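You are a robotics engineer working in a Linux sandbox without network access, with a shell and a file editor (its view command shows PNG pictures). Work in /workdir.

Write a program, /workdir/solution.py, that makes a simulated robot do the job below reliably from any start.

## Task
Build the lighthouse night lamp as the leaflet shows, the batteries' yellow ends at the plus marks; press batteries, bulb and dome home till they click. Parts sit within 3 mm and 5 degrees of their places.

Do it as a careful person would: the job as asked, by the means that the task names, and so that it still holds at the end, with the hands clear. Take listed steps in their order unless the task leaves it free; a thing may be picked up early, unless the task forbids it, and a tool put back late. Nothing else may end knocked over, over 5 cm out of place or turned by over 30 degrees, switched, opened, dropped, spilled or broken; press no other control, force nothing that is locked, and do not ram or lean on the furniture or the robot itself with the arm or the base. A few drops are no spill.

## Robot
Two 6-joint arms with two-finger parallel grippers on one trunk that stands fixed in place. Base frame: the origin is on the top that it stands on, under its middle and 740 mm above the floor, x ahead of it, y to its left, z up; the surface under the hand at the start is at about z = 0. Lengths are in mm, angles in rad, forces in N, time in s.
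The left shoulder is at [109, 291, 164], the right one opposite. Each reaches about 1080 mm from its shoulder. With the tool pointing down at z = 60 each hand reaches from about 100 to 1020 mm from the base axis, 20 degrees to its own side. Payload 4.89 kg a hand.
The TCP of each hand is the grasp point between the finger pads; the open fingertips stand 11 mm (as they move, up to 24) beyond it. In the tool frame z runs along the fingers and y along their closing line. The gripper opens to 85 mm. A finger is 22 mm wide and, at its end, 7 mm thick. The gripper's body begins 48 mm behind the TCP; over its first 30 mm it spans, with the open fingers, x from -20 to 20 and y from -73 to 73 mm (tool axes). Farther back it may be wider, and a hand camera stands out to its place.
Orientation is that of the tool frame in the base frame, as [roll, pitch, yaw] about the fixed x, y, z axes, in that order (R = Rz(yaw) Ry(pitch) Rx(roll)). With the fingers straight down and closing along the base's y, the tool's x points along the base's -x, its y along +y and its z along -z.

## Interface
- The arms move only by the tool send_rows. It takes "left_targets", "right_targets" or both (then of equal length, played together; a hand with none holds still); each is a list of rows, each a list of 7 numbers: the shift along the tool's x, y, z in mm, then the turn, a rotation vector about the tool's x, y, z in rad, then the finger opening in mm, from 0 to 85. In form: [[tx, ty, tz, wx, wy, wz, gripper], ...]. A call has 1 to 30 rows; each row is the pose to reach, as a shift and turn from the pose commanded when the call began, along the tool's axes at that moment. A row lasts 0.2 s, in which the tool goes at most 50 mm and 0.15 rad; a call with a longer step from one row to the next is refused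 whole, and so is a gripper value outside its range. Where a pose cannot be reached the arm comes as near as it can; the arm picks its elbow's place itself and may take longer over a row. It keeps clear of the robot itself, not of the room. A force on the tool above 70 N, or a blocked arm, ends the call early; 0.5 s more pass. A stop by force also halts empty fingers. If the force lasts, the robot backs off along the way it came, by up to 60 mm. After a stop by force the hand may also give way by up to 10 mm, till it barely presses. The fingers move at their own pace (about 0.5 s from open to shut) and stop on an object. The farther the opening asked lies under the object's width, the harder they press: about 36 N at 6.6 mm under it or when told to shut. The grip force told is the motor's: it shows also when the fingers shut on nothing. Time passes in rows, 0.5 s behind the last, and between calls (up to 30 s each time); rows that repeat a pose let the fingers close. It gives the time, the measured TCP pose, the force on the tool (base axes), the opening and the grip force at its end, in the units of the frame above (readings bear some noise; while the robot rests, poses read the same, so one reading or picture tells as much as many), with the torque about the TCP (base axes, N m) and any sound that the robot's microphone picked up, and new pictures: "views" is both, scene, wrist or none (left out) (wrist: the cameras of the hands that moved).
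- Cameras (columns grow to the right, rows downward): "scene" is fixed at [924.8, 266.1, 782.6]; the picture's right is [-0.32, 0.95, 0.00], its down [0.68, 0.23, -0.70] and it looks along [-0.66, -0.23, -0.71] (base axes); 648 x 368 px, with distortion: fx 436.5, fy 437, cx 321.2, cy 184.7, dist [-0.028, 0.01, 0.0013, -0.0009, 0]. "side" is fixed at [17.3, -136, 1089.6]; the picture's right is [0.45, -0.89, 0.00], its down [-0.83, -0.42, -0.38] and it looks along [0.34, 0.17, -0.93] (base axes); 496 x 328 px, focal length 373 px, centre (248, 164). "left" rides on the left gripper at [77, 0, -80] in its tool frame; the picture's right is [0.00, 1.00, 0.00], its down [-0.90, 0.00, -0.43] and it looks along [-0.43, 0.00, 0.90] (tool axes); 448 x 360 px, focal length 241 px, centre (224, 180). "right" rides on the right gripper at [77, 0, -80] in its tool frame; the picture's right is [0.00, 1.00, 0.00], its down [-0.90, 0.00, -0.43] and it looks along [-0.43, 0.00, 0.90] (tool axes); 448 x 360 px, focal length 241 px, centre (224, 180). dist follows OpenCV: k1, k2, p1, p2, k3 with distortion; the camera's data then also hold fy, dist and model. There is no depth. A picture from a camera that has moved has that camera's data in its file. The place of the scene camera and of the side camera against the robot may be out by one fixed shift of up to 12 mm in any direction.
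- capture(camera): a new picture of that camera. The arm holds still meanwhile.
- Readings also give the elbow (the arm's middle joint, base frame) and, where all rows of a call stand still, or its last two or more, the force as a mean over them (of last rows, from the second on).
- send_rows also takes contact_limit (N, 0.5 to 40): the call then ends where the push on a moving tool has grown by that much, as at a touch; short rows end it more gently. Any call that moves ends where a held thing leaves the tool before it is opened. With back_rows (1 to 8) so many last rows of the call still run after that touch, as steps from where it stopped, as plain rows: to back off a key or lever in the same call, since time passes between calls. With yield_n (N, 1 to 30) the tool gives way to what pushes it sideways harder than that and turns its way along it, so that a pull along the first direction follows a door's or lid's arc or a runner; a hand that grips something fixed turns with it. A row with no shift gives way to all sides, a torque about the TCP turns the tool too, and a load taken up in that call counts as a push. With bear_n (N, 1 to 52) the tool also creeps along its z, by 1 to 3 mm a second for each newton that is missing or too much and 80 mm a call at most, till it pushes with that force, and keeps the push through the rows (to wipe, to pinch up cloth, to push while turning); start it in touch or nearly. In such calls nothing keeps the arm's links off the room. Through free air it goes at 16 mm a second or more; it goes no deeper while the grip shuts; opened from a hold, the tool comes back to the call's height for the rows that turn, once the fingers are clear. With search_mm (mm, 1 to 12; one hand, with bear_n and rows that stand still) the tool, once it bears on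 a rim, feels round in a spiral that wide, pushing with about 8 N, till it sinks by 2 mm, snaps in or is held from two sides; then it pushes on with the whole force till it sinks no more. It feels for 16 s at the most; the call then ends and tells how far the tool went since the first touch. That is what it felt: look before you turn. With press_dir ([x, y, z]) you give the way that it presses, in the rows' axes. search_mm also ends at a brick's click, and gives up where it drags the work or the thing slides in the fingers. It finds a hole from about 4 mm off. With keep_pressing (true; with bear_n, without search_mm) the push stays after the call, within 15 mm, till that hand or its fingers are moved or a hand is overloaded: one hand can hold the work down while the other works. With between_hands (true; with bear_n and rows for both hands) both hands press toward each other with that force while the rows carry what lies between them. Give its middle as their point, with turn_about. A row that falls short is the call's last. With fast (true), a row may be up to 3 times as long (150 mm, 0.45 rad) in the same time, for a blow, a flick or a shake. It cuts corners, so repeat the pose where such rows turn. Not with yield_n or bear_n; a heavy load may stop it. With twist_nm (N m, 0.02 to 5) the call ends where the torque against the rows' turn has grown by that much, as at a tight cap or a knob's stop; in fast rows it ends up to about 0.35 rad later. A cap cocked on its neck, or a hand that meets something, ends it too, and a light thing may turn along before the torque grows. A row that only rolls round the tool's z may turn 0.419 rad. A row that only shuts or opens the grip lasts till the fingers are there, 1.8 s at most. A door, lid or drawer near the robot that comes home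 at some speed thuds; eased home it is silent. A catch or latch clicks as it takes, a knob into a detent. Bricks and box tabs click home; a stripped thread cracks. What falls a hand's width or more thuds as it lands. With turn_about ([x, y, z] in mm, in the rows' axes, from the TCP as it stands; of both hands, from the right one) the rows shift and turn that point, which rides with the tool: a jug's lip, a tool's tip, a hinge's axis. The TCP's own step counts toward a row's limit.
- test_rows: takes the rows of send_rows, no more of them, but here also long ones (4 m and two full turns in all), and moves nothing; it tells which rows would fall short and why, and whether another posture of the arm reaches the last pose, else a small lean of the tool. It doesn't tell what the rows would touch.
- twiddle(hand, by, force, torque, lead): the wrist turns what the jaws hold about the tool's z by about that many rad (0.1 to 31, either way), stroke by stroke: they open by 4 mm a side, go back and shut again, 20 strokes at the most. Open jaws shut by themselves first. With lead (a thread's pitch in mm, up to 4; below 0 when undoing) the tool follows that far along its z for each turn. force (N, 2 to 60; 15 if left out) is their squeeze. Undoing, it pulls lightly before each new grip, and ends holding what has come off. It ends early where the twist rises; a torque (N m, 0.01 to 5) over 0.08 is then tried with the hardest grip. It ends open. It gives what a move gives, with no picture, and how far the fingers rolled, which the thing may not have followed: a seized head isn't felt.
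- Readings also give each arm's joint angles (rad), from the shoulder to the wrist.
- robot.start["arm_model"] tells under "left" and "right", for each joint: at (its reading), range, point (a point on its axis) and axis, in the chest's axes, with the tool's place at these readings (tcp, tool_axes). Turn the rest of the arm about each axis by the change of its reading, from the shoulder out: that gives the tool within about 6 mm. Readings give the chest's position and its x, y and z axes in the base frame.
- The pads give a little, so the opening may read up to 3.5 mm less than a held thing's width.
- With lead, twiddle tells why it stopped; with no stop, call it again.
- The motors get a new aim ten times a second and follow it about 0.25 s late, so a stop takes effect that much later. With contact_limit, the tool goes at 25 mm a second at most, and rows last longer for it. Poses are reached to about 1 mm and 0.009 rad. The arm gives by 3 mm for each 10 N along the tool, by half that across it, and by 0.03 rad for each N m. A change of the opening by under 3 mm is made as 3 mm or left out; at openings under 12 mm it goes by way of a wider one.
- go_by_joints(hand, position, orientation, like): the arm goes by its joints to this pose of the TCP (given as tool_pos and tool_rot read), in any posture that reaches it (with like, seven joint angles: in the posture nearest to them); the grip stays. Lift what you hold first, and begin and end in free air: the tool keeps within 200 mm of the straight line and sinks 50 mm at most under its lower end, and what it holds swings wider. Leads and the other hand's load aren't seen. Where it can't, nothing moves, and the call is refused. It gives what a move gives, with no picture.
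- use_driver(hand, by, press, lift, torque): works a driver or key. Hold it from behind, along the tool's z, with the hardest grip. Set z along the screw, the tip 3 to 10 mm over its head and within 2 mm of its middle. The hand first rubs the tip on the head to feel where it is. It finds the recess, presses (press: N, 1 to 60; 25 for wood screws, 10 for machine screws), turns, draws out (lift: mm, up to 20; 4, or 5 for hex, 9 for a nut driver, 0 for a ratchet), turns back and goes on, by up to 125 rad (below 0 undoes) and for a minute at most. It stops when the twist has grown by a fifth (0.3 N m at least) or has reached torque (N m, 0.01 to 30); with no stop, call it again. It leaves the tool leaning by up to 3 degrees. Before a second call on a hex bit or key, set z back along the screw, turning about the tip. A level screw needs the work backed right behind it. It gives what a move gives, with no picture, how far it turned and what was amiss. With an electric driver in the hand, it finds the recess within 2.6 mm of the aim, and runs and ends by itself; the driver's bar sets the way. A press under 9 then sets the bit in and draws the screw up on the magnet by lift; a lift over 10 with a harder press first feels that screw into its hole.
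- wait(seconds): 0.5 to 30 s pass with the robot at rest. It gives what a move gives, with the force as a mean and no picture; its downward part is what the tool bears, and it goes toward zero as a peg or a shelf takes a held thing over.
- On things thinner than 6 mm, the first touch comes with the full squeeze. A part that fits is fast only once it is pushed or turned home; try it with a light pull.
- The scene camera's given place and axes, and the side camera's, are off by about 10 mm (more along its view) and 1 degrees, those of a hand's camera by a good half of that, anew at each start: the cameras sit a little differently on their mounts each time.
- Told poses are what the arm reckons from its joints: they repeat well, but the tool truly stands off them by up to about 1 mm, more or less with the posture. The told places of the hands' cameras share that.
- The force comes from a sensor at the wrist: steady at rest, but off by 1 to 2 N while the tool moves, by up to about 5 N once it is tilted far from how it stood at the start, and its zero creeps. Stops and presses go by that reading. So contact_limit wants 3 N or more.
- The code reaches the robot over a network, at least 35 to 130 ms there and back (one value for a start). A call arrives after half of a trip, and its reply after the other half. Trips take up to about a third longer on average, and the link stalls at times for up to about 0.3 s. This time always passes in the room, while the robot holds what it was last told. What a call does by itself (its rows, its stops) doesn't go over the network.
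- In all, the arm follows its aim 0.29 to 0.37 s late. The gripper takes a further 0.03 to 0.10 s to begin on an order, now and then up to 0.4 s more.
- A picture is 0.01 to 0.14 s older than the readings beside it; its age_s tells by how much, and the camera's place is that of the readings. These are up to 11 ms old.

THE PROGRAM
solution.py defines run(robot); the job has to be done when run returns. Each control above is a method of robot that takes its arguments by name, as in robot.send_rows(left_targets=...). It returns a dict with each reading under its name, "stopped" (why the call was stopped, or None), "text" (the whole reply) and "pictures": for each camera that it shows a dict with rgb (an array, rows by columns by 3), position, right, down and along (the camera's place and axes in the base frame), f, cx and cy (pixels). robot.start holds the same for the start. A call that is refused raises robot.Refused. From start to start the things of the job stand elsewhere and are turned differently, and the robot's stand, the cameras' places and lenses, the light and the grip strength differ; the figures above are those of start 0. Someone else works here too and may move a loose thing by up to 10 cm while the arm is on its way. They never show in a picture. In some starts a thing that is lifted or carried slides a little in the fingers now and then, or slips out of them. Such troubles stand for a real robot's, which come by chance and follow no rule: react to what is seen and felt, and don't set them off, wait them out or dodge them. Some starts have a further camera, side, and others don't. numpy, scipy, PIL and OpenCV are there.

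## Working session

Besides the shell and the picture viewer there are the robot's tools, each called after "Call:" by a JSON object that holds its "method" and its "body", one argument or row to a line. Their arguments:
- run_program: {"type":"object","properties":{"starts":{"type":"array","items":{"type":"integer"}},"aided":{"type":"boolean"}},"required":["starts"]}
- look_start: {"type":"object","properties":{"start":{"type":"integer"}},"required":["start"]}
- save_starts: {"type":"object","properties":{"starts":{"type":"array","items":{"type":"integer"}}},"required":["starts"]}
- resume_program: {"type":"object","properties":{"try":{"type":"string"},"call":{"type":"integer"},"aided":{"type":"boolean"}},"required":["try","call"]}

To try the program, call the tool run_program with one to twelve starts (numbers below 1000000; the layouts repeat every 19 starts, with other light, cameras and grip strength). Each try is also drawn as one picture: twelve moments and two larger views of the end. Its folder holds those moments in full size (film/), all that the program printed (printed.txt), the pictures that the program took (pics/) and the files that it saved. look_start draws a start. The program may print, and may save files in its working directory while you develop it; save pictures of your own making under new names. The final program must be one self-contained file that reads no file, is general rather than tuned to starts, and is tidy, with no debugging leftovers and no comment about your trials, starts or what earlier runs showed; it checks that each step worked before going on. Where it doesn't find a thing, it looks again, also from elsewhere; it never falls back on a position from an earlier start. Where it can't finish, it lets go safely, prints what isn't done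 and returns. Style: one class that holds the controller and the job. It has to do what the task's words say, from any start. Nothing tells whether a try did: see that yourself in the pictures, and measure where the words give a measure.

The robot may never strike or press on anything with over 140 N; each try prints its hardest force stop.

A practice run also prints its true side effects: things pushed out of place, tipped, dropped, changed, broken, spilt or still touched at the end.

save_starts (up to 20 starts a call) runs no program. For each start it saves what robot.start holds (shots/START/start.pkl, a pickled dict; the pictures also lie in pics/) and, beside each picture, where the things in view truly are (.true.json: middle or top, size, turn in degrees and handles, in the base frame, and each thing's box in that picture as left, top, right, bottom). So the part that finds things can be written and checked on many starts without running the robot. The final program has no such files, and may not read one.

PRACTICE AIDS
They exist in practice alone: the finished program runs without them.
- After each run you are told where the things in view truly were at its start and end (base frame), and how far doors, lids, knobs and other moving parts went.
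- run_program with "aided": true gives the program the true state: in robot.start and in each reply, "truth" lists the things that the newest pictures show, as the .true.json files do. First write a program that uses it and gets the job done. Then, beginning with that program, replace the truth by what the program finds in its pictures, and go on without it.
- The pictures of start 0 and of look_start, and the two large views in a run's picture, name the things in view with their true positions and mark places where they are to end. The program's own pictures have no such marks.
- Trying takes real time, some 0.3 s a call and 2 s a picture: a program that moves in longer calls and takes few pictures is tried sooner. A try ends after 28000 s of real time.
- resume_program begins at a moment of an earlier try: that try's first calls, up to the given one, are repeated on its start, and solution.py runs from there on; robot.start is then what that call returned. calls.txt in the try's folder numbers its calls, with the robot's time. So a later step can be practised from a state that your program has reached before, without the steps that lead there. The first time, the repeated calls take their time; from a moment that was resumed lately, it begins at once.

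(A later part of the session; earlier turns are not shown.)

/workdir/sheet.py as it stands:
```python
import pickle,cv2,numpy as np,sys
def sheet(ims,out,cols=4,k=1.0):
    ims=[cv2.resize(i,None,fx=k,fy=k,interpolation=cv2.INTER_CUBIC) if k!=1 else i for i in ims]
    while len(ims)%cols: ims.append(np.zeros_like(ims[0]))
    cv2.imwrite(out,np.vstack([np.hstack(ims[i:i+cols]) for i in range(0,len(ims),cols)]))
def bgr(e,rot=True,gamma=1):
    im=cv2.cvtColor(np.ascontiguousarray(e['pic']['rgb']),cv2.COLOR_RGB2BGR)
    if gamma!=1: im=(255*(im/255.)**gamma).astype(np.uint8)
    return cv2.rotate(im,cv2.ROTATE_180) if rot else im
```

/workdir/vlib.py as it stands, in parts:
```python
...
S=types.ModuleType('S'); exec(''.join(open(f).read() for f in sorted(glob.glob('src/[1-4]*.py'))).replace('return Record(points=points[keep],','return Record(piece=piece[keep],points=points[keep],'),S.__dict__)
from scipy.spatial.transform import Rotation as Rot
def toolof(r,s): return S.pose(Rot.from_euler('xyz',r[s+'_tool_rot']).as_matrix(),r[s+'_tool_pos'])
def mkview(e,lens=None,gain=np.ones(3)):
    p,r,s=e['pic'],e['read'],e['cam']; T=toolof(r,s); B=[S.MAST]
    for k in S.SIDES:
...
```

```bash
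cd /workdir && wc -l src/*.py | tail -12; cut -c1-230 runs/012_start13/dev.txt | grep -v "found" | sed 's/second /2nd/; s/  */ /g' | head -150
```

```text
  131 src/10_geometry.py
  163 src/20_robot.py
   36 src/30_shapes.py
  119 src/35_kit.py
  199 src/40_vision.py
  201 src/45_search.py
   40 src/48_grips.py
  187 src/50_looking.py
  181 src/60_motion.py
  287 src/70_handling.py
 1544 total
102s v15 refit battery sc 0.80 sh 2.0 rest 1 [163. -23. 7.2] d [-0.5 -0.3 -1.5] tilt 90.0 yaw 177.9 T[163.0, -23.0, 7.0] err[-0. 0. 0.2] tilt 0 yaw 178.0
102s v15 plan battery direct right cost 1.22 w 14 lean 0/0 [20. -0. 25.]
107s v16 last battery sc 0.76 sh 1.0 rest - [163.5 -22.9 7.2] d [ 0.5 0.1 -0. ] tilt 90.0 yaw -2.2 T[163.0, -23.0, 7.0] err[0.5 0.1 0.2] tilt 0 yaw 178.0
111s v16 gripped 13.9 14 [0.9 0.1 0.4] [0.4, 0.3, 0.4] 41.5
124s v17 hold sc 0.76 sh 0.60 w 13.9 [-0.05 0.16 -0.01] [-0. -0.1 0.1] T[366.0, -20.0, 82.0] err[0.5 0.7 0.4] tilt 0 yaw -90.0
124s v17 aim sc 0.83 sh 0.60 [0.16 0.18 0.15] -0.0
127s v18 hold sc 0.76 sh 0.63 w 13.9 [ 0.23 0.03 -0.01] [-0. 0. 0.1] T[367.0, -20.0, 51.0] err[0.1 0.7 0.6] tilt 0 yaw -90.0
127s v18 aim sc 0.77 sh 1.07 [0.26 0.03 0.17] -0.0
130s v18 felt 7.43 [0.3, 0.7, -0.1] [0.0, 0.08, 0.01] stopped in row 5 (right hand): []
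132s v18 STOP/SOUND right {'bear_n': 12, 'press_dir': [-0.001999998666666933, 0.001592649731182057, 0.9999967317307427]} ['heard: snap']
132s v18 pressed 12 3.03 [-2.6, -1.8, 11.0] 13.9 ['heard: snap']
134s v18 pressed 22 2.93 [-7.1, -2.1, 21.6] 13.9 []
136s v18 pressed 34 -1.67 [-4.9, -1.6, 28.1] 13.9 []
137s v18 pressed 48 -4.77 [-12.3, -4.5, 47.0] 13.7 []
138s v18 eased [367.1 -19.9 52.8] [-3.7, -1.7, 20.6]
139s v18 eased [367.1 -19.9 52.8] [-1.4, 1.0, 10.1]
140s v18 eased [367.1 -20. 52.9] [-0.2, 2.2, 5.0]
141s v18 eased [367. -20. 52.9] [0.8, 2.6, 2.5]
145s v19 built battery sc 0.69 sh 0.9 rest - [367. -21.2 37.8] d [ 0.2 -1.4 0.7] tilt 89.4 yaw -90.5 T[367.0, -20.0, 40.0] err[-0. -1.2 -2.2] tilt 0 yaw -90.0
158s v21 refit battery sc 0.81 sh 2.0 rest 1 [ 176.1 -235.1 7.2] d [ 0.2 0.3 -0.1] tilt 90.0 yaw -69.1 T[176.0, -235.0, 7.0] err[ 0.1 -0.1 0.2] tilt 0 yaw -70.0
158s v21 plan battery stage [ 135. -170. 7.] left cost 2.18 w 50 lean 15/0 [17.9 2.4 25. ]
173s v22 last battery sc 0.84 sh 1.0 rest - [ 174.6 -235.2 7.2] d [-1.5 -0.1 0. ] tilt 90.0 yaw 111.0 T[176.0, -235.0, 7.0] err[-1.4 -0.2 0.2] tilt 0 yaw -70.0
178s v22 gripped 49.9 50 [0.5 0.3 0.4] [-0.3, -0.8, -0.3] 39.2
182s v23 hold sc 0.85 sh 0.95 w 49.9 [-0.26 0.03 -0.04] [ 0.1 0. -0.2] T[137.0, -195.0, 52.0] err[-1.5 0.1 0.2] tilt 16 yaw -91.0
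187s v23 felt 0.13 [0.4, -0.5, 0.9] [0.05, 0.02, 0.0] stopped in row 12 (left hand): []
198s v25 refit battery sc 0.78 sh 2.0 rest 1 [ 137.9 -195.1 7.2] d [ 2.7 0.3 -0.1] tilt 90.0 yaw -90.5 T[139.0, -195.0, 7.0] err[-1.1 -0.1 0.2] tilt 4 yaw -90.0
198s v25 plan battery direct left cost 0.93 w 14 lean 0/0 [20. -0. 25.]
202s v26 last battery sc 0.74 sh 1.0 rest - [ 138.1 -194.9 7.2] d [0.2 0.2 0. ] tilt 90.0 yaw 89.8 T[139.0, -195.0, 7.0] err[-0.9 0.1 0.2] tilt 4 yaw -90.0
206s v26 gripped 13.9 14 [ 0.2 0.3 -0.1] [-0.3, -0.2, 0.7] 40.8
211s v27 hold sc 0.68 sh 0.66 w 13.9 [ 0.13 -0.25 0.09] [-0. -0.1 -0. ] T[337.0, -21.0, 81.0] err[-1.3 0.1 0.2] tilt 5 yaw -90.0
211s v27 aim sc 0.83 sh 0.56 [-0.65 -0.84 -0.15] -0.09
214s v28 hold sc 0.74 sh 0.64 w 13.9 [ 0.23 -0.16 -0.01] [-0. 0.1 0. ] T[336.0, -21.0, 50.0] err[-1.2 0.5 0.3] tilt 5 yaw -90.0
214s v28 aim sc 0.81 sh 1.02 [-0.61 -0.96 -0.3 ] -0.08
219s v28 felt 8.01 [1.0, 3.3, 1.1] [0.21, -0.03, 0.02] stopped in row 4 (left hand): []
221s v28 STOP/SOUND left {'bear_n': 12, 'press_dir': [-0.009999833334166664, -0.007592201013427856, 0.9999211778020607]} ['heard: snap']
221s v28 pressed 12 3.71 [0.2, 11.1, 6.2] 13.9 ['heard: snap']
223s v28 pressed 22 2.61 [-2.2, 13.6, 20.1] 13.9 []
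224s v28 pressed 34 -2.79 [-4.5, 8.4, 27.2] 13.7 []
226s v28 pressed 48 -3.79 [-7.9, 14.4, 47.4] 13.7 []
227s v28 eased [335.1 -23.7 52.9] [-1.8, 4.3, 20.4]
228s v28 eased [335. -23.7 52.9] [1.8, 5.3, 10.2]
229s v28 eased [335.1 -23.6 53. ] [0.8, 5.4, 3.3]
233s v29 built battery sc 0.54 sh 1.0 rest - [335.4 -22.7 37.2] d [ 0.5 -1.9 0.5] tilt 89.4 yaw -91.1 T[336.0, -21.0, 40.0] err[-0.6 -1.7 -2.8] tilt 0 yaw -90.0
244s v31 refit house sc 0.89 sh 2.0 rest 0 [ 447.2 -185.8 28.9] d [ 0.5 -0.3 0.2] tilt 0.0 yaw 67.3 T[448.0, -185.0, 29.0] err[-1. -0.7 -0. ] tilt 0 yaw 67.0
244s v31 plan house direct left cost 0.31 w 60 lean 0/0 [ 0. 0. 31.7]
248s v32 last house sc 0.95 sh 1.0 rest - [ 447.4 -185.5 28.9] d [ 0.2 0.2 -0. ] tilt 0.0 yaw 67.4 T[448.0, -185.0, 29.0] err[-0.8 -0.5 -0. ] tilt 0 yaw 67.0
253s v32 gripped 60.0 60 [ 0.2 -0.1 0.2] [0.2, -0.1, 1.0] 39.5
263s v33 hold sc 0.37 sh 0.92 w 60.0 [1.28 0.68 0.67] [-0.1 0.4 -0.1] T[352.0, -20.0, 90.0] err[-1.9 -1.7 3.2] tilt 0 yaw -90.0
263s v33 aim sc 0.83 sh 0.51 [-0.21 -1.1 -0.11] -0.23
266s v34 hold sc 0.49 sh 0.95 w 60.0 [-0.16 0.38 0.44] [-0. 0.4 0. ] T[352.0, -19.0, 59.0] err[-1.6 -1.9 2.8] tilt 0 yaw -90.0
266s v34 aim sc 0.79 sh 1.10 [-0.18 -1.19 -0.33] -0.2
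271s v34 felt 8.14 [-1.2, -0.9, 0.6] [0.0, 0.01, 0.08] stopped in row 4 (left hand): []
277s v34 felt 6.54 [-1.1, -0.6, 0.4] [0.03, -0.04, 0.02] stopped in row 4 (left hand): []
282s v34 felt 3.74 [-0.1, -0.5, 0.6] [-0.02, -0.08, 0.02] stopped in row 9 (left hand): []
288s v34 felt 3.44 [0.3, -0.7, 0.5] [-0.01, -0.09, 0.04] stopped in row 9 (left hand): []
292s v35 built house sc 0.91 sh 1.0 rest - [350.8 -20. 48.7] d [0.2 1.1 0.1] tilt 0.2 yaw -90.4 T[352.0, -19.0, 49.0] err[-1. -1. -0.3] tilt 0 yaw -90.0
302s v37 refit roof sc 0.88 sh 2.0 rest 0 [ 461.3 -353.8 22. ] d [-1.1 -1.3 2.8] tilt 0.0 yaw 97.1 T[462.0, -353.0, 32.0] err[-0.7 -0.8 -0. ] tilt 0 yaw -83.0
302s v37 plan roof direct left cost 0.07 w 14 lean 0/0 [ 0. 0. 52.]
307s v38 last roof sc 0.90 sh 0.9 rest - [ 461.3 -353.7 22. ] d [ 0. 0.1 -0. ] tilt 0.0 yaw 97.2 T[462.0, -353.0, 32.0] err[-0.7 -0.7 -0. ] tilt 0 yaw -83.0
312s v38 gripped 13.9 14 [-0.3 0.7 -0.6] [-0.2, 0.2, 0.6] 42.8
318s v39 hold sc 0.76 sh 0.68 w 13.9 [ 0.05 -0.21 0.05] [-0.1 -0.1 -0.1] T[351.0, -20.0, 132.0] err[-0.5 -0.4 -0.6] tilt 1 yaw -90.0
318s v39 aim sc 0.84 sh 0.37 [-0.16 0.04 -0.31] -0.37
321s v40 hold sc 0.81 sh 0.68 w 13.9 [-0.26 -0.03 0.15] [-0. 0. 0.2] T[352.0, -19.0, 100.0] err[-1.2 -0.9 -0.5] tilt 0 yaw -90.0
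321s v40 aim sc 0.89 sh 0.68 [-0.18 0.06 -0.35] -0.4
326s v40 felt -0.15 [-0.4, -0.2, 0.9] [0.08, -0.09, 0.03] stopped in row 14 (left hand): []
330s v41 built roof sc 0.87 sh 0.9 rest - [350.7 -19.8 75.5] d [-0.2 -0.1 -0.1] tilt 0.0 yaw -91.0 T[351.0, -19.0, 86.0] err[-0.3 -0.8 -0.5] tilt 0 yaw -91.0
339s v43 refit tree sc 0.74 sh 2.0 rest 0 [196.5 24.8 36.6] d [-0. -0.1 -0. ] tilt 0.0 yaw 6.3 T[197.0, 25.0, 37.0] err[-0.5 -0.2 -0. ] tilt 0 yaw -14.0
339s v43 plan tree direct left cost 0.10 w 23.5 lean 0/0 [ 0. 0. 41.7]
346s v44 last tree sc 0.68 sh 1.0 rest - [196.8 25.5 36.6] d [ 0.3 0.6 -0. ] tilt 0.0 yaw 6.1 T[197.0, 25.0, 37.0] err[-0.2 0.5 -0. ] tilt 0 yaw -14.0
350s v44 gripped 23.5 23.5 [ 0.2 -0.3 0.1] [-0.1, -0.4, 0.5] 39.0
354s v45 hold sc 0.77 sh 0.81 w 23.5 [-0.09 -0.1 -0.07] [ 0.1 0.1 -0. ] T[283.0, 41.0, 102.0] err[-1.1 0. 0.2] tilt 0 yaw -5.0
354s v45 aim sc 0.73 sh 0.52 [-0.58 -0.42 -0.02] -0.02
357s v46 hold sc 0.74 sh 0.81 w 23.5 [-0. -0.02 -0.01] [0. 0.2 0. ] T[283.0, 40.0, 73.0] err[-0.8 1.1 -0.1] tilt 0 yaw -5.0
357s v46 aim sc 0.73 sh 1.01 [-0.53 -0.38 -0.18] -0.11
363s v46 felt 8.27 [0.1, 0.6, 0.3] [0.01, 0.0, 0.02] stopped in row 7 (left hand): []
367s v46 felt 7.57 [0.0, 0.1, 0.6] [0.07, 0.0, 0.03] stopped in row 8 (left hand): []
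372s v46 felt 6.97 [0.0, 0.4, -0.4] [-0.01, -0.04, 0.01] stopped in row 8 (left hand): []
378s v46 felt 7.77 [0.2, 0.3, 0.9] [0.02, -0.05, 0.03] stopped in row 7 (left hand): []
384s v46 felt 8.27 [0.2, 0.4, 0.3] [0.03, -0.03, 0.03] stopped in row 7 (left hand): []
390s v46 felt 8.57 [0.1, 0.4, 0.4] [0.01, -0.01, 0.02] stopped in row 7 (left hand): []
396s v46 felt 8.57 [-0.6, 0.4, 0.4] [-0.02, -0.03, 0.01] stopped in row 6 (left hand): []
402s v46 felt 0.47 [0.0, -0.3, 1.0] [0.0, -0.03, 0.03] stopped in row 17 (left hand): []
406s v47 built tree sc 0.69 sh 1.0 rest - [281.6 43.1 56.4] d [-0.5 1.6 0. ] tilt 0.8 yaw -90.1 T[283.0, 43.0, 57.0] err[-1.4 0.1 -0.2] tilt 0 yaw -4.0
415s v49 refit tree sc 0.73 sh 2.0 rest 0 [105.2 123.9 27.6] d [-0.2 0.2 0.8] tilt 0.0 yaw -1.0 T[105.0, 124.0, 28.0] err[ 0.2 -0.1 -0. ] tilt 0 yaw 78.0
415s v49 plan tree direct left cost 0.13 w 23.5 lean 0/0 [ 0. 0. 41.7]
423s v50 last tree sc 0.80 sh 1.0 rest - [104.1 124.6 27.6] d [-1.1 0.7 -0. ] tilt 0.0 yaw -1.1 T[105.0, 124.0, 28.0] err[-0.9 0.6 -0. ] tilt 0 yaw 78.0
427s v50 gripped 23.5 23.5 [0. 0.4 0.5] [0.1, -0.4, 0.8] 39.0
432s v51 hold sc 0.76 sh 0.74 w 23.5 [ 0.07 -0.12 -0.04] [ 0.2 0. -0. ] T[285.0, -71.0, 103.0] err[-0.9 0.8 -0.3] tilt 0 yaw 80.0
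432s v51 aim sc 0.45 sh 0.22 [ 0.2 -0.3 -0.15] -0.22
435s v52 hold sc 0.76 sh 0.77 w 23.5 [-0.02 -0.05 -0.05] [-0. 0.1 -0. ] T[284.0, -71.0, 73.0] err[-1.6 0.2 0.3] tilt 0 yaw 79.0
435s v52 aim sc 0.76 sh 0.39 [-0.02 -0.31 -0.03] -0.22
441s v52 felt 0.22 [-0.2, -0.2, 0.8] [0.05, -0.08, 0.03] stopped in row 16 (left hand): []
445s v53 built tree sc 0.78 sh 1.0 rest - [281.9 -71. 56.7] d [-0.4 -0.2 0.1] tilt 0.8 yaw -90.1 T[284.0, -71.0, 57.0] err[-2.1 0. 0.1] tilt 0 yaw 79.0
455s v55 refit widest ring sc 0.79 sh 2.0 rest 0 [414.8 214.2 27.1] d [ 0.4 -0.2 0.2] tilt 0.0 yaw -1.2 T[415.0, 215.0, 27.0] err[-0.2 -0.8 -0. ] tilt 0 yaw -90.0
455s v55 plan widest ring direct left cost 0.20 w 57 lean 0/0 [ 0. 0. 23.3]
460s v56 last widest ring sc 0.80 sh 1.0 rest - [414.5 214.4 27.1] d [-0.3 0.2 -0. ] tilt 0.0 yaw -1.4 T[415.0, 215.0, 27.0] err[-0.5 -0.6 -0. ] tilt 0 yaw -90.0
465s v56 gripped 57.1 57 [-0.3 -0.3 -0.1] [-0.1, 0.2, 0.7] 38.6
469s v57 hold sc 0.58 sh 1.00 w 57.1 [-0.28 -0.15 0.6 ] [0.1 0.3 0. ] T[349.0, 85.0, 92.0] err[-0.6 -0.3 -1.2] tilt 0 yaw -104.0
469s v57 aim sc 0.75 sh 0.44 [ 0. -0.2 -0.24] -0.1
472s v58 hold sc 0.76 sh 1.00 w 57.1 [-0.02 -0.03 0.31] [ 0. -0.3 -0. ] T[350.0, 83.0, 62.0] err[-1.3 -0.1 -1. ] tilt 0 yaw -104.0
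472s v58 aim sc 0.74 sh 0.85 [-0.11 -0.43 -0.28] -0.1
477s v58 felt -0.33 [-0.6, -0.1, 0.5] [0.01, -0.05, 0.03] stopped in row 14 (left hand): []
481s v59 built widest ring sc 0.81 sh 1.0 rest - [348.9 83.5 46. ] d [-0. -0.2 -0.8] tilt 0.0 yaw -90.3 T[350.0, 84.0, 47.0] err[-1.1 -0.5 -1.1] tilt 0 yaw -104.0
491s v61 refit 2ndwidest ring sc 0.79 sh 2.0 rest 0 [319.8 304.3 27.1] d [ 0.1 -0.2 0.4] tilt 0.0 yaw -0.4 T[320.0, 305.0, 27.0] err[-0.2 -0.7 -0. ] tilt 0 yaw -90.0
491s v61 plan 2ndwidest ring direct left cost 0.31 w 53 lean 0/0 [ 0. 0. 24.1]
497s v62 last 2ndwidest ring sc 0.81 sh 1.0 rest - [320.1 304. 27.1] d [ 0.3 -0.4 0. ] tilt 0.0 yaw -0.2 T[320.0, 305.0, 27.0] err[ 0.1 -1. -0. ] tilt 0 yaw -90.0
501s v62 gripped 53.3 53 [-0.5 0. 0.4] [0.0, -0.4, 0.6] 39.0
506s v63 hold sc 0.55 sh 0.96 w 52.8 [ 0.23 -0.03 0.42] [ 0. -0.5 -0. ] T[351.0, 84.0, 121.0] err[-1. -0.6 0.1] tilt 0 yaw -85.0
506s v63 aim sc 0.84 sh 0.47 [ 0.24 -0.12 -0.36] -0.1
509s v64 hold sc 0.56 sh 0.96 w 52.8 [ 0.04 -0.02 -0. ] [-0. -0.1 0. ] T[350.0, 84.0, 91.0] err[-0.3 -0.1 -1. ] tilt 1 yaw -86.0
509s v64 aim sc 0.83 sh 0.78 [ 0.29 -0.12 -0.3 ] -0.1
516s v64 felt 0.09 [-0.4, -0.6, 0.1] [0.0, -0.04, 0.01] stopped in row 15 (left hand): []
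520s v65 built 2ndwidest ring sc 0.78 sh 1.0 rest - [349.1 84.1 77.4] d [-0.1 0. 0.6] tilt 0.4 yaw -89.9 T[350.0, 85.0, 77.0] err[-0.9 -0.9 0.3] tilt 0 yaw -86.0
530s v67 refit 2ndnarrowest ring sc 0.78 sh 2.0 rest 0 [435.1 356.1 27.1] d [-0.2 0.2 1. ] tilt 0.0 yaw -6.9 T[435.0, 357.0, 27.0] err[ 0.1 -0.9 -0. ] tilt 0 yaw -144.0
530s v67 plan 2ndnarrowest ring direct left cost 0.27 w 49 lean 0/0 [ 0. 0. 24.8]
534s v68 last 2ndnarrowest ring sc 0.78 sh 1.0 rest - [434.9 355.9 27.1] d [-0.1 -0.2 -0. ] tilt 0.0 yaw -7.2 T[435.0, 357.0, 27.0] err[-0.1 -1.1 -0. ] tilt 0 yaw -144.0
539s v68 gripped 48.7 49 [ 0.3 0.1 -0.5] [0.1, -0.1, 0.3] 39.2
544s v69 hold sc 0.68 sh 0.99 w 48.7 [-0.15 -0.1 1.35] [ 0. -0.6 0. ] T[351.0, 85.0, 152.0] err[-0.9 -0.5 -0.5] tilt 0 yaw 165.0
544s v69 aim sc 0.73 sh 0.55 [-0.07 0.14 -0.14] -0.1
547s v70 hold sc 0.76 sh 0.99 w 48.7 [-0.51 0.04 0.47] [ 0.1 0.2 -0. ] T[350.0, 84.0, 121.0] err[-0.4 -0.1 -0.9] tilt 0 yaw 165.0
547s v70 aim sc 0.73 sh 0.93 [-0.19 0.14 -0.15] -0.1
554s v70 felt -0.37 [-0.3, 0.4, 3.1] [-0.03, 0.05, 0.01] []
558s v71 built 2ndnarrowest ring sc 0.81 sh 1.0 rest - [349.2 84.5 106.1] d [ 0.5 0.2 -0.9] tilt 0.2 yaw -90.0 T[350.0, 85.0, 107.0] err[-0.8 -0.5 -1. ] tilt 0 yaw 165.0
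567s v73 refit narrowest ring sc 0.81 sh 2.0 rest 0 [319.4 209.2 27.1] d [ 0. -0.5 -0. ] tilt 0.0 yaw -0.3 T[320.0, 210.0, 27.0] err[-0.6 -0.8 -0. ] tilt 0 yaw -90.0
567s v73 plan narrowest ring direct left cost 0.28 w 45 lean 0/0 [ 0. 0. 25.5]
572s v74 last narrowest ring sc 0.80 sh 1.0 rest - [319.9 209.1 27.1] d [ 0.4 -0.1 0. ] tilt 0.0 yaw 0.2 T[320.0, 210.0, 27.0] err[-0.1 -0.9 -0. ] tilt 0 yaw -90.0
577s v74 gripped 45.1 45 [-0.3 -0.3 0.4] [0.2, 0.2, 1.0] 39.2
582s v75 hold sc 0.65 sh 0.99 w 45.1 [ 0.1 -0.02 0.18] [ 0.1 -0.5 0. ] T[350.0, 85.0, 183.0] err[-0.6 -0.3 -0.5] tilt 0 yaw -90.0
582s v75 aim sc 0.78 sh 0.54 [-0.13 0.99 -0.31] -0.1
585s v76 hold sc 0.63 sh 0.98 w 45.1 [ 0.04 -0.01 0.04] [ 0. -0.2 0. ] T[350.0, 86.0, 151.0] err[-1. -0.9 -0.4] tilt 0 yaw -90.0
585s v76 aim sc 0.78 sh 0.89 [-0.06 0.96 -0.37] -0.1
590s v76 felt 0.05 [0.2, -0.3, 1.0] [0.01, 0.0, 0.03] stopped in row 14 (left hand): []
594s v77 built narrowest ring sc 0.81 sh 1.0 rest - [348.8 84.9 137.3] d [-0.1 -0.2 0.6] tilt 0.4 yaw -89.8 T[349.0, 85.0, 137.0] err[-0.2 -0.1 0.2] tilt 0 yaw -90.0
604s v79 refit gallery sc 0.70 sh 2.0 rest 0 [ 304.2 -305.4 18. ] d [0.4 0.4 0.7] tilt 0.0 yaw 3.4 T[305.0, -305.0, 20.0] err[-0.8 -0.4 -0.5] tilt 0 yaw -90.0
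604s v79 plan gallery direct left cost 0.23 w 55.5 lean 0/0 [ 0. 0. 24.1]
608s v80 last gallery sc 0.75 sh 1.0 rest - [ 303.8 -305.7 18. ] d [-0.4 -0.3 -0. ] tilt 0.0 yaw 3.7 T[305.0, -305.0, 20.0] err[-1.2 -0.7 -0.5] tilt 0 yaw -90.0
613s v80 gripped 55.7 55.5 [-0.1 0.1 0.4] [-0.1, -0.2, 0.6] 39.2
618s v81 hold sc 0.73 sh 0.96 w 55.7 [-0.36 -0.09 0.26] [ 0.1 -0.9 -0. ] T[349.0, 85.0, 206.0] err[-0.1 -0.5 -1. ] tilt 1 yaw -64.0
618s v81 aim sc 0.76 sh 0.55 [-0.3 0.61 -0.27] -0.1
621s v82 hold sc 0.73 sh 0.97 w 55.7 [-0.16 0.02 0.17] [ 0.2 -0. -0. ] T[349.0, 85.0, 174.0] err[-0.4 -0.3 -0.8] tilt 1 yaw -64.0
621s v82 aim sc 0.78 sh 0.85 [-0.36 0.59 -0.23] -0.1
626s v82 felt -0.5 [0.2, 0.2, 1.2] [-0.05, 0.0, 0.03] stopped in row 14 (left hand): []
630s v83 built gallery sc 0.78 sh 1.0 rest - [348.7 84.8 157.2] d [ 0.1 0.1 -0.6] tilt 0.2 yaw -89.7 T[349.0, 85.0, 160.0] err[-0.3 -0.1 -1.3] tilt 0 yaw -64.0
657s v85 refit bulb sc 0.83 sh 2.0 rest 1 [215.8 386. 16.2] d [2.5 0.7 0.8] tilt 90.0 yaw -79.4 T[216.0, 387.0, 16.0] err[-0.4 -0. 0.2] tilt 90 yaw 10.0
657s v85 plan bulb stage [315. 374. 16.] right cost 3.97 w 14 lean 15/15 [21.1 0. 17.4]
667s v86 last bulb sc 0.81 sh 1.0 rest - [215.5 385.8 16.2] d [-0.3 -0.2 0. ] tilt 90.0 yaw 100.4 T[216.0, 387.0, 16.0] err[-0.7 -0.2 0.2] tilt 90 yaw 10.0
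671s v86 gripped 13.9 14 [-0.5 0.4 0. ] [1.6, -0.2, 0.4] 34.1
675s v87 hold sc 0.72 sh 0.59 w 13.9 [0.34 0.24 0.16] [ 0. -0.2 -0. ] T[315.0, 361.0, 61.0] err[-0.3 -0.7 -0.4] tilt 90 yaw -1.0
681s v87 felt -0.33 [1.5, -0.5, 1.1] [0.09, 0.19, 0.06] stopped in row 13 (right hand) []
693s v89 refit bulb sc 0.83 sh 2.0 rest 1 [314. 360.9 16.2] d [-0.6 0.4 0.3] tilt 90.0 yaw -90.0 T[314.0, 362.0, 16.0] err[ 0. -0.1 0.2] tilt 90 yaw 0.0
```

```bash
cd /workdir && python3 -c "
import pickle
L=pickle.load(open('runs/010_start5/log.pkl','rb')); print([t for k,t in L[-1]['things'].items() if 'bulb' in k[0]])"; cut -c1-200 runs/012_start2/dev.txt | grep -v "found" | sed 's/second /2nd/; s/  */ /g; s/stopped in row//' | grep -v "aim\|eased\|plan.*direct" | cut -d' ' -f2- | head -75
cat > ev.py <<'EOF'
from vlib import *
KN={k.name:k for k in S.KIT}
def shape(n): return S.BASE_SHAPE if n=='base' else S.LEAFLET_SHAPE if n=='leaflet' else KN[n].shape
class Log:
    def __init__(s,d):
        s.d=d; s.__dict__.update(pickle.load(open(f'runs/{d}/log.pkl','rb'))); s.cache={}
    def view(s,n):
        if n not in s.cache:
            v=s.views[n]; raw=cv2.imdecode(v['png'],1)
            s.cache[n]=S.Record(raw=raw,image=cv2.GaussianBlur(raw.astype(np.float32),(0,0),.6)*s.gain[v['side']],tool=v['tool'],camera=v['tool']@s.lens[v['side']],focal=v['focal'],middle=v['middle'],balls=v['balls'],side=v['side'],fields={},carried=[],truth=v['truth'],number=n)
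        return s.cache[n]
    def others(s,e): return [S.Record(shape=shape(n),frame=f) for n,f in e['others']]
    def draw(s,e,size=400,margin=1.3,frame=None): return [draw(shape(e['kind']),e['frame'] if frame is None else frame,s.view(n),s.others(e),size,margin,label=f"v{n} {e['what']}") for n in e['views']]
if __name__=='__main__':
    import sys
    ims=[]
    for a in sys.argv[1:]:
        d,*ns=a.split(':'); L=Log(d)
        for n in ns:
            if n[0]=='r': ims.append(cv2.resize(L.view(int(n[1:])).raw[::-1,::-1],(400,400)))
            else: ims+=[i for e in L.events if e['views'] and e['views'][-1]==int(n.rstrip('ah')) and (n[-1] not in 'ah' or e['what'][0]==n[-1]) for i in L.draw(e)]
    sheet(ims,'v/a.png',min(4,len(ims)))
EOF
python3 ev.py 012_start13:33h:34h:46h:63h:69h:87h:19:83
```

```text
[{'name': 'lantern bulb', 'centre': array([150., 291.,   7.]), 'size': [14.0, 14.0, 25.0], 'yaw': -173.0, 'tilt': 90, 'foot_top_z': [0.0, 14.0]}]
v15 refit battery sc 0.80 sh 2.0 rest 1 [ 166. -213.3 7.2] d [-0.1 -0. 0.6] tilt 90.0 yaw -173.2 T[166.0, -213.0, 7.0] err[ 0. -0.3 0.2] tilt 0 yaw -173.0
v16 last battery sc 0.86 sh 1.0 rest - [ 165.5 -213.5 7.2] d [-0.5 -0.2 -0. ] tilt 90.0 yaw 6.3 T[166.0, -213.0, 7.0] err[-0.5 -0.5 0.2] tilt 0 yaw -173.0
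v16 gripped 13.9 14 [ 0.2 -0. -0.4] [0.0, -0.6, 0.5] 25.2
v17 hold sc 0.86 sh 0.66 w 13.9 [-0.03 0.17 -0.01] [0. 0. 0.1] T[367.0, -120.0, 82.0] err[-0.6 -0.7 -0.3] tilt 0 yaw -90.0
v18 hold sc 0.87 sh 0.66 w 13.9 [ 0.2 -0.02 -0.05] [ 0. -0. 0.1] T[367.0, -120.0, 51.0] err[-0.6 -0.9 -0. ] tilt 0 yaw -90.0
v18 felt 8.44 [0.7, -1.0, 0.7] [-0.02, 0.02, 0.0]  4 (left hand): []
v18 STOP/SOUND left {'bear_n': 12, 'press_dir': [-0.0019999986666669337, -0.004592628259472716, 0.9999874538067985]} ['heard: snap']
v18 pressed 12 3.64 [-0.7, -3.2, 4.7] 13.9 ['heard: snap']
v18 pressed 22 1.84 [-3.4, 0.3, 20.7] 13.9 []
v18 pressed 34 -2.66 [-3.9, 3.6, 34.5] 13.9 []
v18 pressed 48 -2.66 [-6.7, 6.7, 48.4] 13.9 []
v19 built battery sc 0.71 sh 1.0 rest - [ 366.1 -118.6 37.4] d [-0.1 1.9 0.7] tilt 90.4 yaw -88.9 T[367.0, -120.0, 40.0] err[-0.9 1.4 -2.6] tilt 0 yaw -90.0
v20 SHORT left left hand would fall short: row 9, 10, 11, 12, 13, 14, 15, 16, 17, 18, 19, 20, 21, 22, 23, 24, 25, 26, 27, 28 (row 9: the arm would meet the robot's body; short
v20 SHORT left left hand would fall short: row 7, 8, 9, 10, 11, 12, 13, 14, 15, 16, 17, 18, 19, 20, 21, 22, 23, 24, 25, 26, 27, 28 (row 7: the arm would meet the robot's body;
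v20 SHORT left left hand would fall short: row 7, 8, 9, 10, 11, 12, 13, 14, 15, 16, 17, 18, 19, 20, 21, 22, 23, 24, 25, 26, 27, 28 (row 7: the arm would meet the robot's body;
v20 SHORT left left hand would fall short: row 10, 11, 12, 13, 14, 15, 16, 17, 18, 19, 20, 21, 22, 23, 24, 25, 26, 27, 28 (row 10: the arm would meet the robot's body; short b
v20 SHORT left left hand would fall short: row 9, 10, 11, 12, 13, 14, 15, 16, 17, 18, 19, 20, 21, 22, 23, 24, 25, 26, 27, 28 (row 9: the arm would meet the robot's body; short
v20 refit battery sc 0.90 sh 1.0 rest 1 [ 141.2 -294.5 7.2] d [-0.5 -0.7 0. ] tilt 90.0 yaw -88.4 T[142.0, -294.0, 7.0] err[-0.8 -0.5 0.2] tilt 31 yaw -88.0
v21 last battery sc 0.88 sh 1.0 rest - [ 141.3 -295. 7.2] d [ 0.1 -0.5 0. ] tilt 90.0 yaw 91.4 T[142.0, -294.0, 7.0] err[-0.7 -1. 0.2] tilt 31 yaw -88.0
v21 gripped 14.4 14 [-0.8 -0.7 -0.2] [0.9, 0.1, 0.0] 24.9
v22 hold sc 0.78 sh 0.59 w 14.4 [0.53 0.08 0.1 ] [ 0. -0.2 -0. ] T[336.0, -120.0, 81.0] err[-0.1 -1.1 0.7] tilt 31 yaw -91.0
v23 hold sc 0.78 sh 0.59 w 14.4 [ 0.07 0.16 -0.08] [-0. -0.1 0.1] T[336.0, -120.0, 51.0] err[-0.3 -1. -0. ] tilt 31 yaw -90.0
v23 felt 8.37 [0.4, -0.1, -1.3] [-0.1, 0.1, -0.01]  5 (left hand): []
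v23 STOP/SOUND left {'bear_n': 12, 'press_dir': [-0.4968801378437367, 0.001382134747496877, 0.8678180790464836]} ['heard: snap']
v23 pressed 12 3.37 [-1.7, 1.4, 8.1] 14.4 ['heard: snap']
v23 pressed 22 2.37 [-4.4, 0.6, 21.1] 13.9 []
v23 pressed 34 0.47 [-3.1, 1.6, 32.7] 13.9 []
v23 pressed 48 0.07 [-5.0, 4.2, 49.0] 13.9 []
v24 built battery sc 0.62 sh 1.0 rest - [ 335.8 -120.9 37.6] d [ 0. -0.2 0.6] tilt 89.9 yaw -90.7 T[336.0, -120.0, 40.0] err[-0.2 -0.9 -2.4] tilt 24 yaw -90.0
v26 refit house sc 0.90 sh 2.0 rest 0 [ 394.8 -280.6 28.9] d [-0.2 -0. 0. ] tilt 0.0 yaw 89.9 T[395.0, -280.0, 29.0] err[-0.4 -0.6 -0. ] tilt 0 yaw -90.0
v27 last house sc 0.93 sh 1.0 rest - [ 395. -280.3 28.9] d [ 0.2 0.3 -0. ] tilt 0.0 yaw 89.9 T[395.0, -280.0, 29.0] err[-0.2 -0.3 -0. ] tilt 0 yaw -90.0
v27 gripped 60.0 60 [-0.2 0.9 0.7] [-0.4, 0.0, 0.7] 39.8
v28 hold sc 0.86 sh 0.91 w 60.0 [-0.24 0.1 0.38] [-0.3 0.4 -0.1] T[350.0, -120.0, 94.0] err[ 0.2 -0.2 -0.7] tilt 0 yaw 90.0
v29 hold sc 0.85 sh 0.91 w 60.0 [-0.11 0.02 0.12] [-0. -0. 0.] T[352.0, -120.0, 63.0] err[-0.3 -1. -0.7] tilt 0 yaw 90.0
v29 felt -0.42 [0.3, -0.6, 0.2] [0.09, 0.02, 0.02]  14 (left hand): []
v30 built house sc 0.93 sh 1.0 rest - [ 351.4 -120. 48.6] d [0.2 0.3 0.1] tilt 0.1 yaw -89.9 T[352.0, -119.0, 49.0] err[-0.4 -1. -0.3] tilt 0 yaw 90.0
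v32 refit roof sc 0.85 sh 2.0 rest 0 [ 394.6 -400.7 22. ] d [-0.6 -0.3 0. ] tilt 0.0 yaw 90.0 T[395.0, -400.0, 32.0] err[-0.4 -0.7 0. ] tilt 0 yaw -90.0
v33 last roof sc 0.90 sh 0.9 rest - [ 394.6 -400.6 22. ] d [0. 0.1 0. ] tilt 0.0 yaw 90.0 T[395.0, -400.0, 32.0] err[-0.4 -0.6 0. ] tilt 0 yaw -90.0
v33 gripped 13.9 14 [-0.2 -0. -0.4] [0.3, -0.2, 0.6] 41.4
v34 hold sc 0.80 sh 0.71 w 13.9 [-0.18 0.14 0.28] [0.1 0.5 0.1] T[350.0, -120.0, 131.0] err[ 0.2 -0.8 -0.3] tilt 0 yaw -90.0
v35 hold sc 0.84 sh 0.70 w 13.9 [-0.25 0. 0.19] [ 0. -0. 0.1] T[352.0, -119.0, 101.0] err[-0.5 -0.7 -0.9] tilt 0 yaw -90.0
v35 felt -0.09 [-0.4, -0.6, 0.6] [0.1, -0.01, 0.01]  14 (left hand): []
v36 built roof sc 0.89 sh 0.9 rest - [ 351.5 -119.9 75.5] d [-0.1 0.1 -0.1] tilt 0.3 yaw -90.0 T[352.0, -120.0, 86.0] err[-0.5 0. -0.5] tilt 0 yaw -90.0
v38 refit tree sc 0.81 sh 2.0 rest 0 [161.3 -80.3 27.6] d [-0.1 0. 0.4] tilt 0.0 yaw 12.4 T[161.0, -80.0, 28.0] err[ 0.3 -0.3 -0. ] tilt 0 yaw -8.0
v39 last tree sc 0.76 sh 1.0 rest - [161.8 -80.5 27.6] d [ 0.4 -0.2 -0. ] tilt 0.0 yaw 12.3 T[161.0, -80.0, 28.0] err[ 0.8 -0.5 -0. ] tilt 0 yaw -8.0
v39 gripped 24.0 23.5 [ 0.1 -0.2 0.1] [0.8, -0.3, 0.2] 39.3
v40 hold sc 0.79 sh 0.88 w 24.0 [ 0.2 0.05 -0.02] [-0.1 0. 0. ] T[281.0, -58.0, 102.0] err[ 1. -0.3 -0.2] tilt 0 yaw 11.0
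v41 hold sc 0.83 sh 0.85 w 24.0 [ 0.13 0.05 -0.04] [ 0. -0. 0.] T[282.0, -59.0, 73.0] err[ 0.7 0.2 -0.4] tilt 0 yaw 10.0
v41 felt 7.35 [0.8, -0.1, 0.4] [0.06, 0.05, 0.02]  8 (left hand): []
v41 felt 7.25 [-0.1, -0.7, -0.5] [0.07, 0.06, 0.01]  9 (left hand): []
v41 felt 0.45 [0.8, -0.7, 0.2] [0.1, 0.1, 0.01]  15 (left hand): []
v42 built tree sc 0.76 sh 1.0 rest - [282.1 -57.9 56.2] d [-0.5 0.8 0. ] tilt 0.8 yaw -89.9 T[282.0, -58.0, 57.0] err[ 0.1 0.1 -0.4] tilt 0 yaw 10.0
v44 refit tree sc 0.80 sh 2.0 rest 0 [131.2 137.5 27.6] d [-0.3 0.4 1.1] tilt 0.0 yaw 1.8 T[131.0, 138.0, 28.0] err[ 0.2 -0.5 -0. ] tilt 0 yaw -7.0
v45 last tree sc 0.83 sh 1.0 rest - [130.8 137.2 27.6] d [-0.3 -0.3 -0. ] tilt 0.0 yaw 1.8 T[131.0, 138.0, 28.0] err[-0.2 -0.8 -0. ] tilt 0 yaw -7.0
v45 gripped 23.5 23.5 [-0.2 -0.4 -0.4] [0.4, -0.3, -0.1] 40.1
v46 hold sc 0.80 sh 0.76 w 23.5 [ 0.18 -0.01 0.02] [-0. 0.1 -0. ] T[284.0, -170.0, 102.0] err[-1. -0.6 0.5] tilt 0 yaw -9.0
v47 hold sc 0.75 sh 0.78 w 23.5 [ 0.08 0.01 -0.03] [-0. 0. -0.] T[285.0, -170.0, 73.0] err[-1.8 -0.7 0.4] tilt 0 yaw -9.0
v47 felt 8.1 [-0.2, -0.4, -0.3] [0.01, 0.08, -0.01]  8 (left hand): []
v47 felt 9.2 [-0.2, -0.5, -0.5] [0.06, 0.06, -0.01]  6 (left hand): []
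v47 felt 8.4 [0.2, -1.0, 0.4] [0.02, 0.07, 0.01]  8 (left hand): []
v47 felt 8.4 [0.2, 0.0, 0.2] [0.0, 0.03, 0.0]  8 (left hand): []
v47 felt 7.5 [0.1, -0.1, -0.3] [0.02, 0.02, 0.0]  7 (left hand): []
v47 felt 8.1 [0.0, -0.2, 0.0] [0.04, 0.03, 0.01]  6 (left hand): []
v47 felt 9.8 [0.4, 0.0, 0.3] [0.03, 0.06, 0.01]  4 (left hand): []
v47 felt 8.9 [0.9, -0.9, 0.1] [0.0, 0.08, 0.02]  6 (left hand): []
v47 felt 1.5 [1.4, -0.4, -0.6] [-0.02, 0.02, 0.01]  15 (left hand): []
v48 built tree sc 0.81 sh 1.0 rest - [ 281.8 -171.3 56.1] d [-1.2 -0.2 0. ] tilt 0.5 yaw -90.0 T[283.0, -171.0, 57.0] err[-1.2 -0.3 -0.5] tilt 0 yaw -10.0
v50 refit widest ring sc 0.76 sh 2.0 rest 0 [415.3 114.5 27.1] d [-0.4 0.2 0.7] tilt 0.0 yaw -2.5 T[415.0, 115.0, 27.0] err[ 0.3 -0.5 -0. ] tilt 0 yaw -90.0
v51 last widest ring sc 0.81 sh 1.0 rest - [415. 114.5 27.1] d [-0.3 -0.1 -0. ] tilt 0.0 yaw -2.6 T[415.0, 115.0, 27.0] err[-0. -0.5 -0. ] tilt 0 yaw -90.0
v51 STOP/SOUND left {'contact_limit': 7}  5 (left hand): the force on the tool changed by as much as was asked; the commanded pose now lies on the row's line, as far along as th [
v53 refit widest ring sc 0.16 sh 2.0 rest 2 [405.4 121.9 27.1] d [-9.6 7.4 0. ] tilt 180.0 yaw 80.6 T[407.0, 144.0, 27.0] err[ -1.6 -22.1 0.2] tilt 0 yaw -93.0
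v56 refit widest ring sc 0.79 sh 2.0 rest 0 [407.6 144.2 27.1] d [-0.2 0. 0.2] tilt 0.0 yaw -4.9 T[407.0, 144.0, 27.0] err[ 0.6 0.2 -0. ] tilt 0 yaw -93.0
v57 last widest ring sc 0.83 sh 1.0 rest - [407.1 144. 27.1] d [-0.5 -0.2 -0. ] tilt 0.0 yaw -5.2 T[407.0, 144.0, 27.0] err[ 0.1 -0. -0. ] tilt 0 yaw -93.0
v57 gripped 57.1 57 [-0.4 -0.5 -0.5] [0.4, 0.0, 0.7] 40.0
v58 hold sc 0.78 sh 0.99 w 57.1 [0.1 0.08 0.96] [-0.1 -0.5 -0. ] T[350.0, -16.0, 92.0] err[-0.8 -0.4 -0.4] tilt 0 yaw -117.0
```

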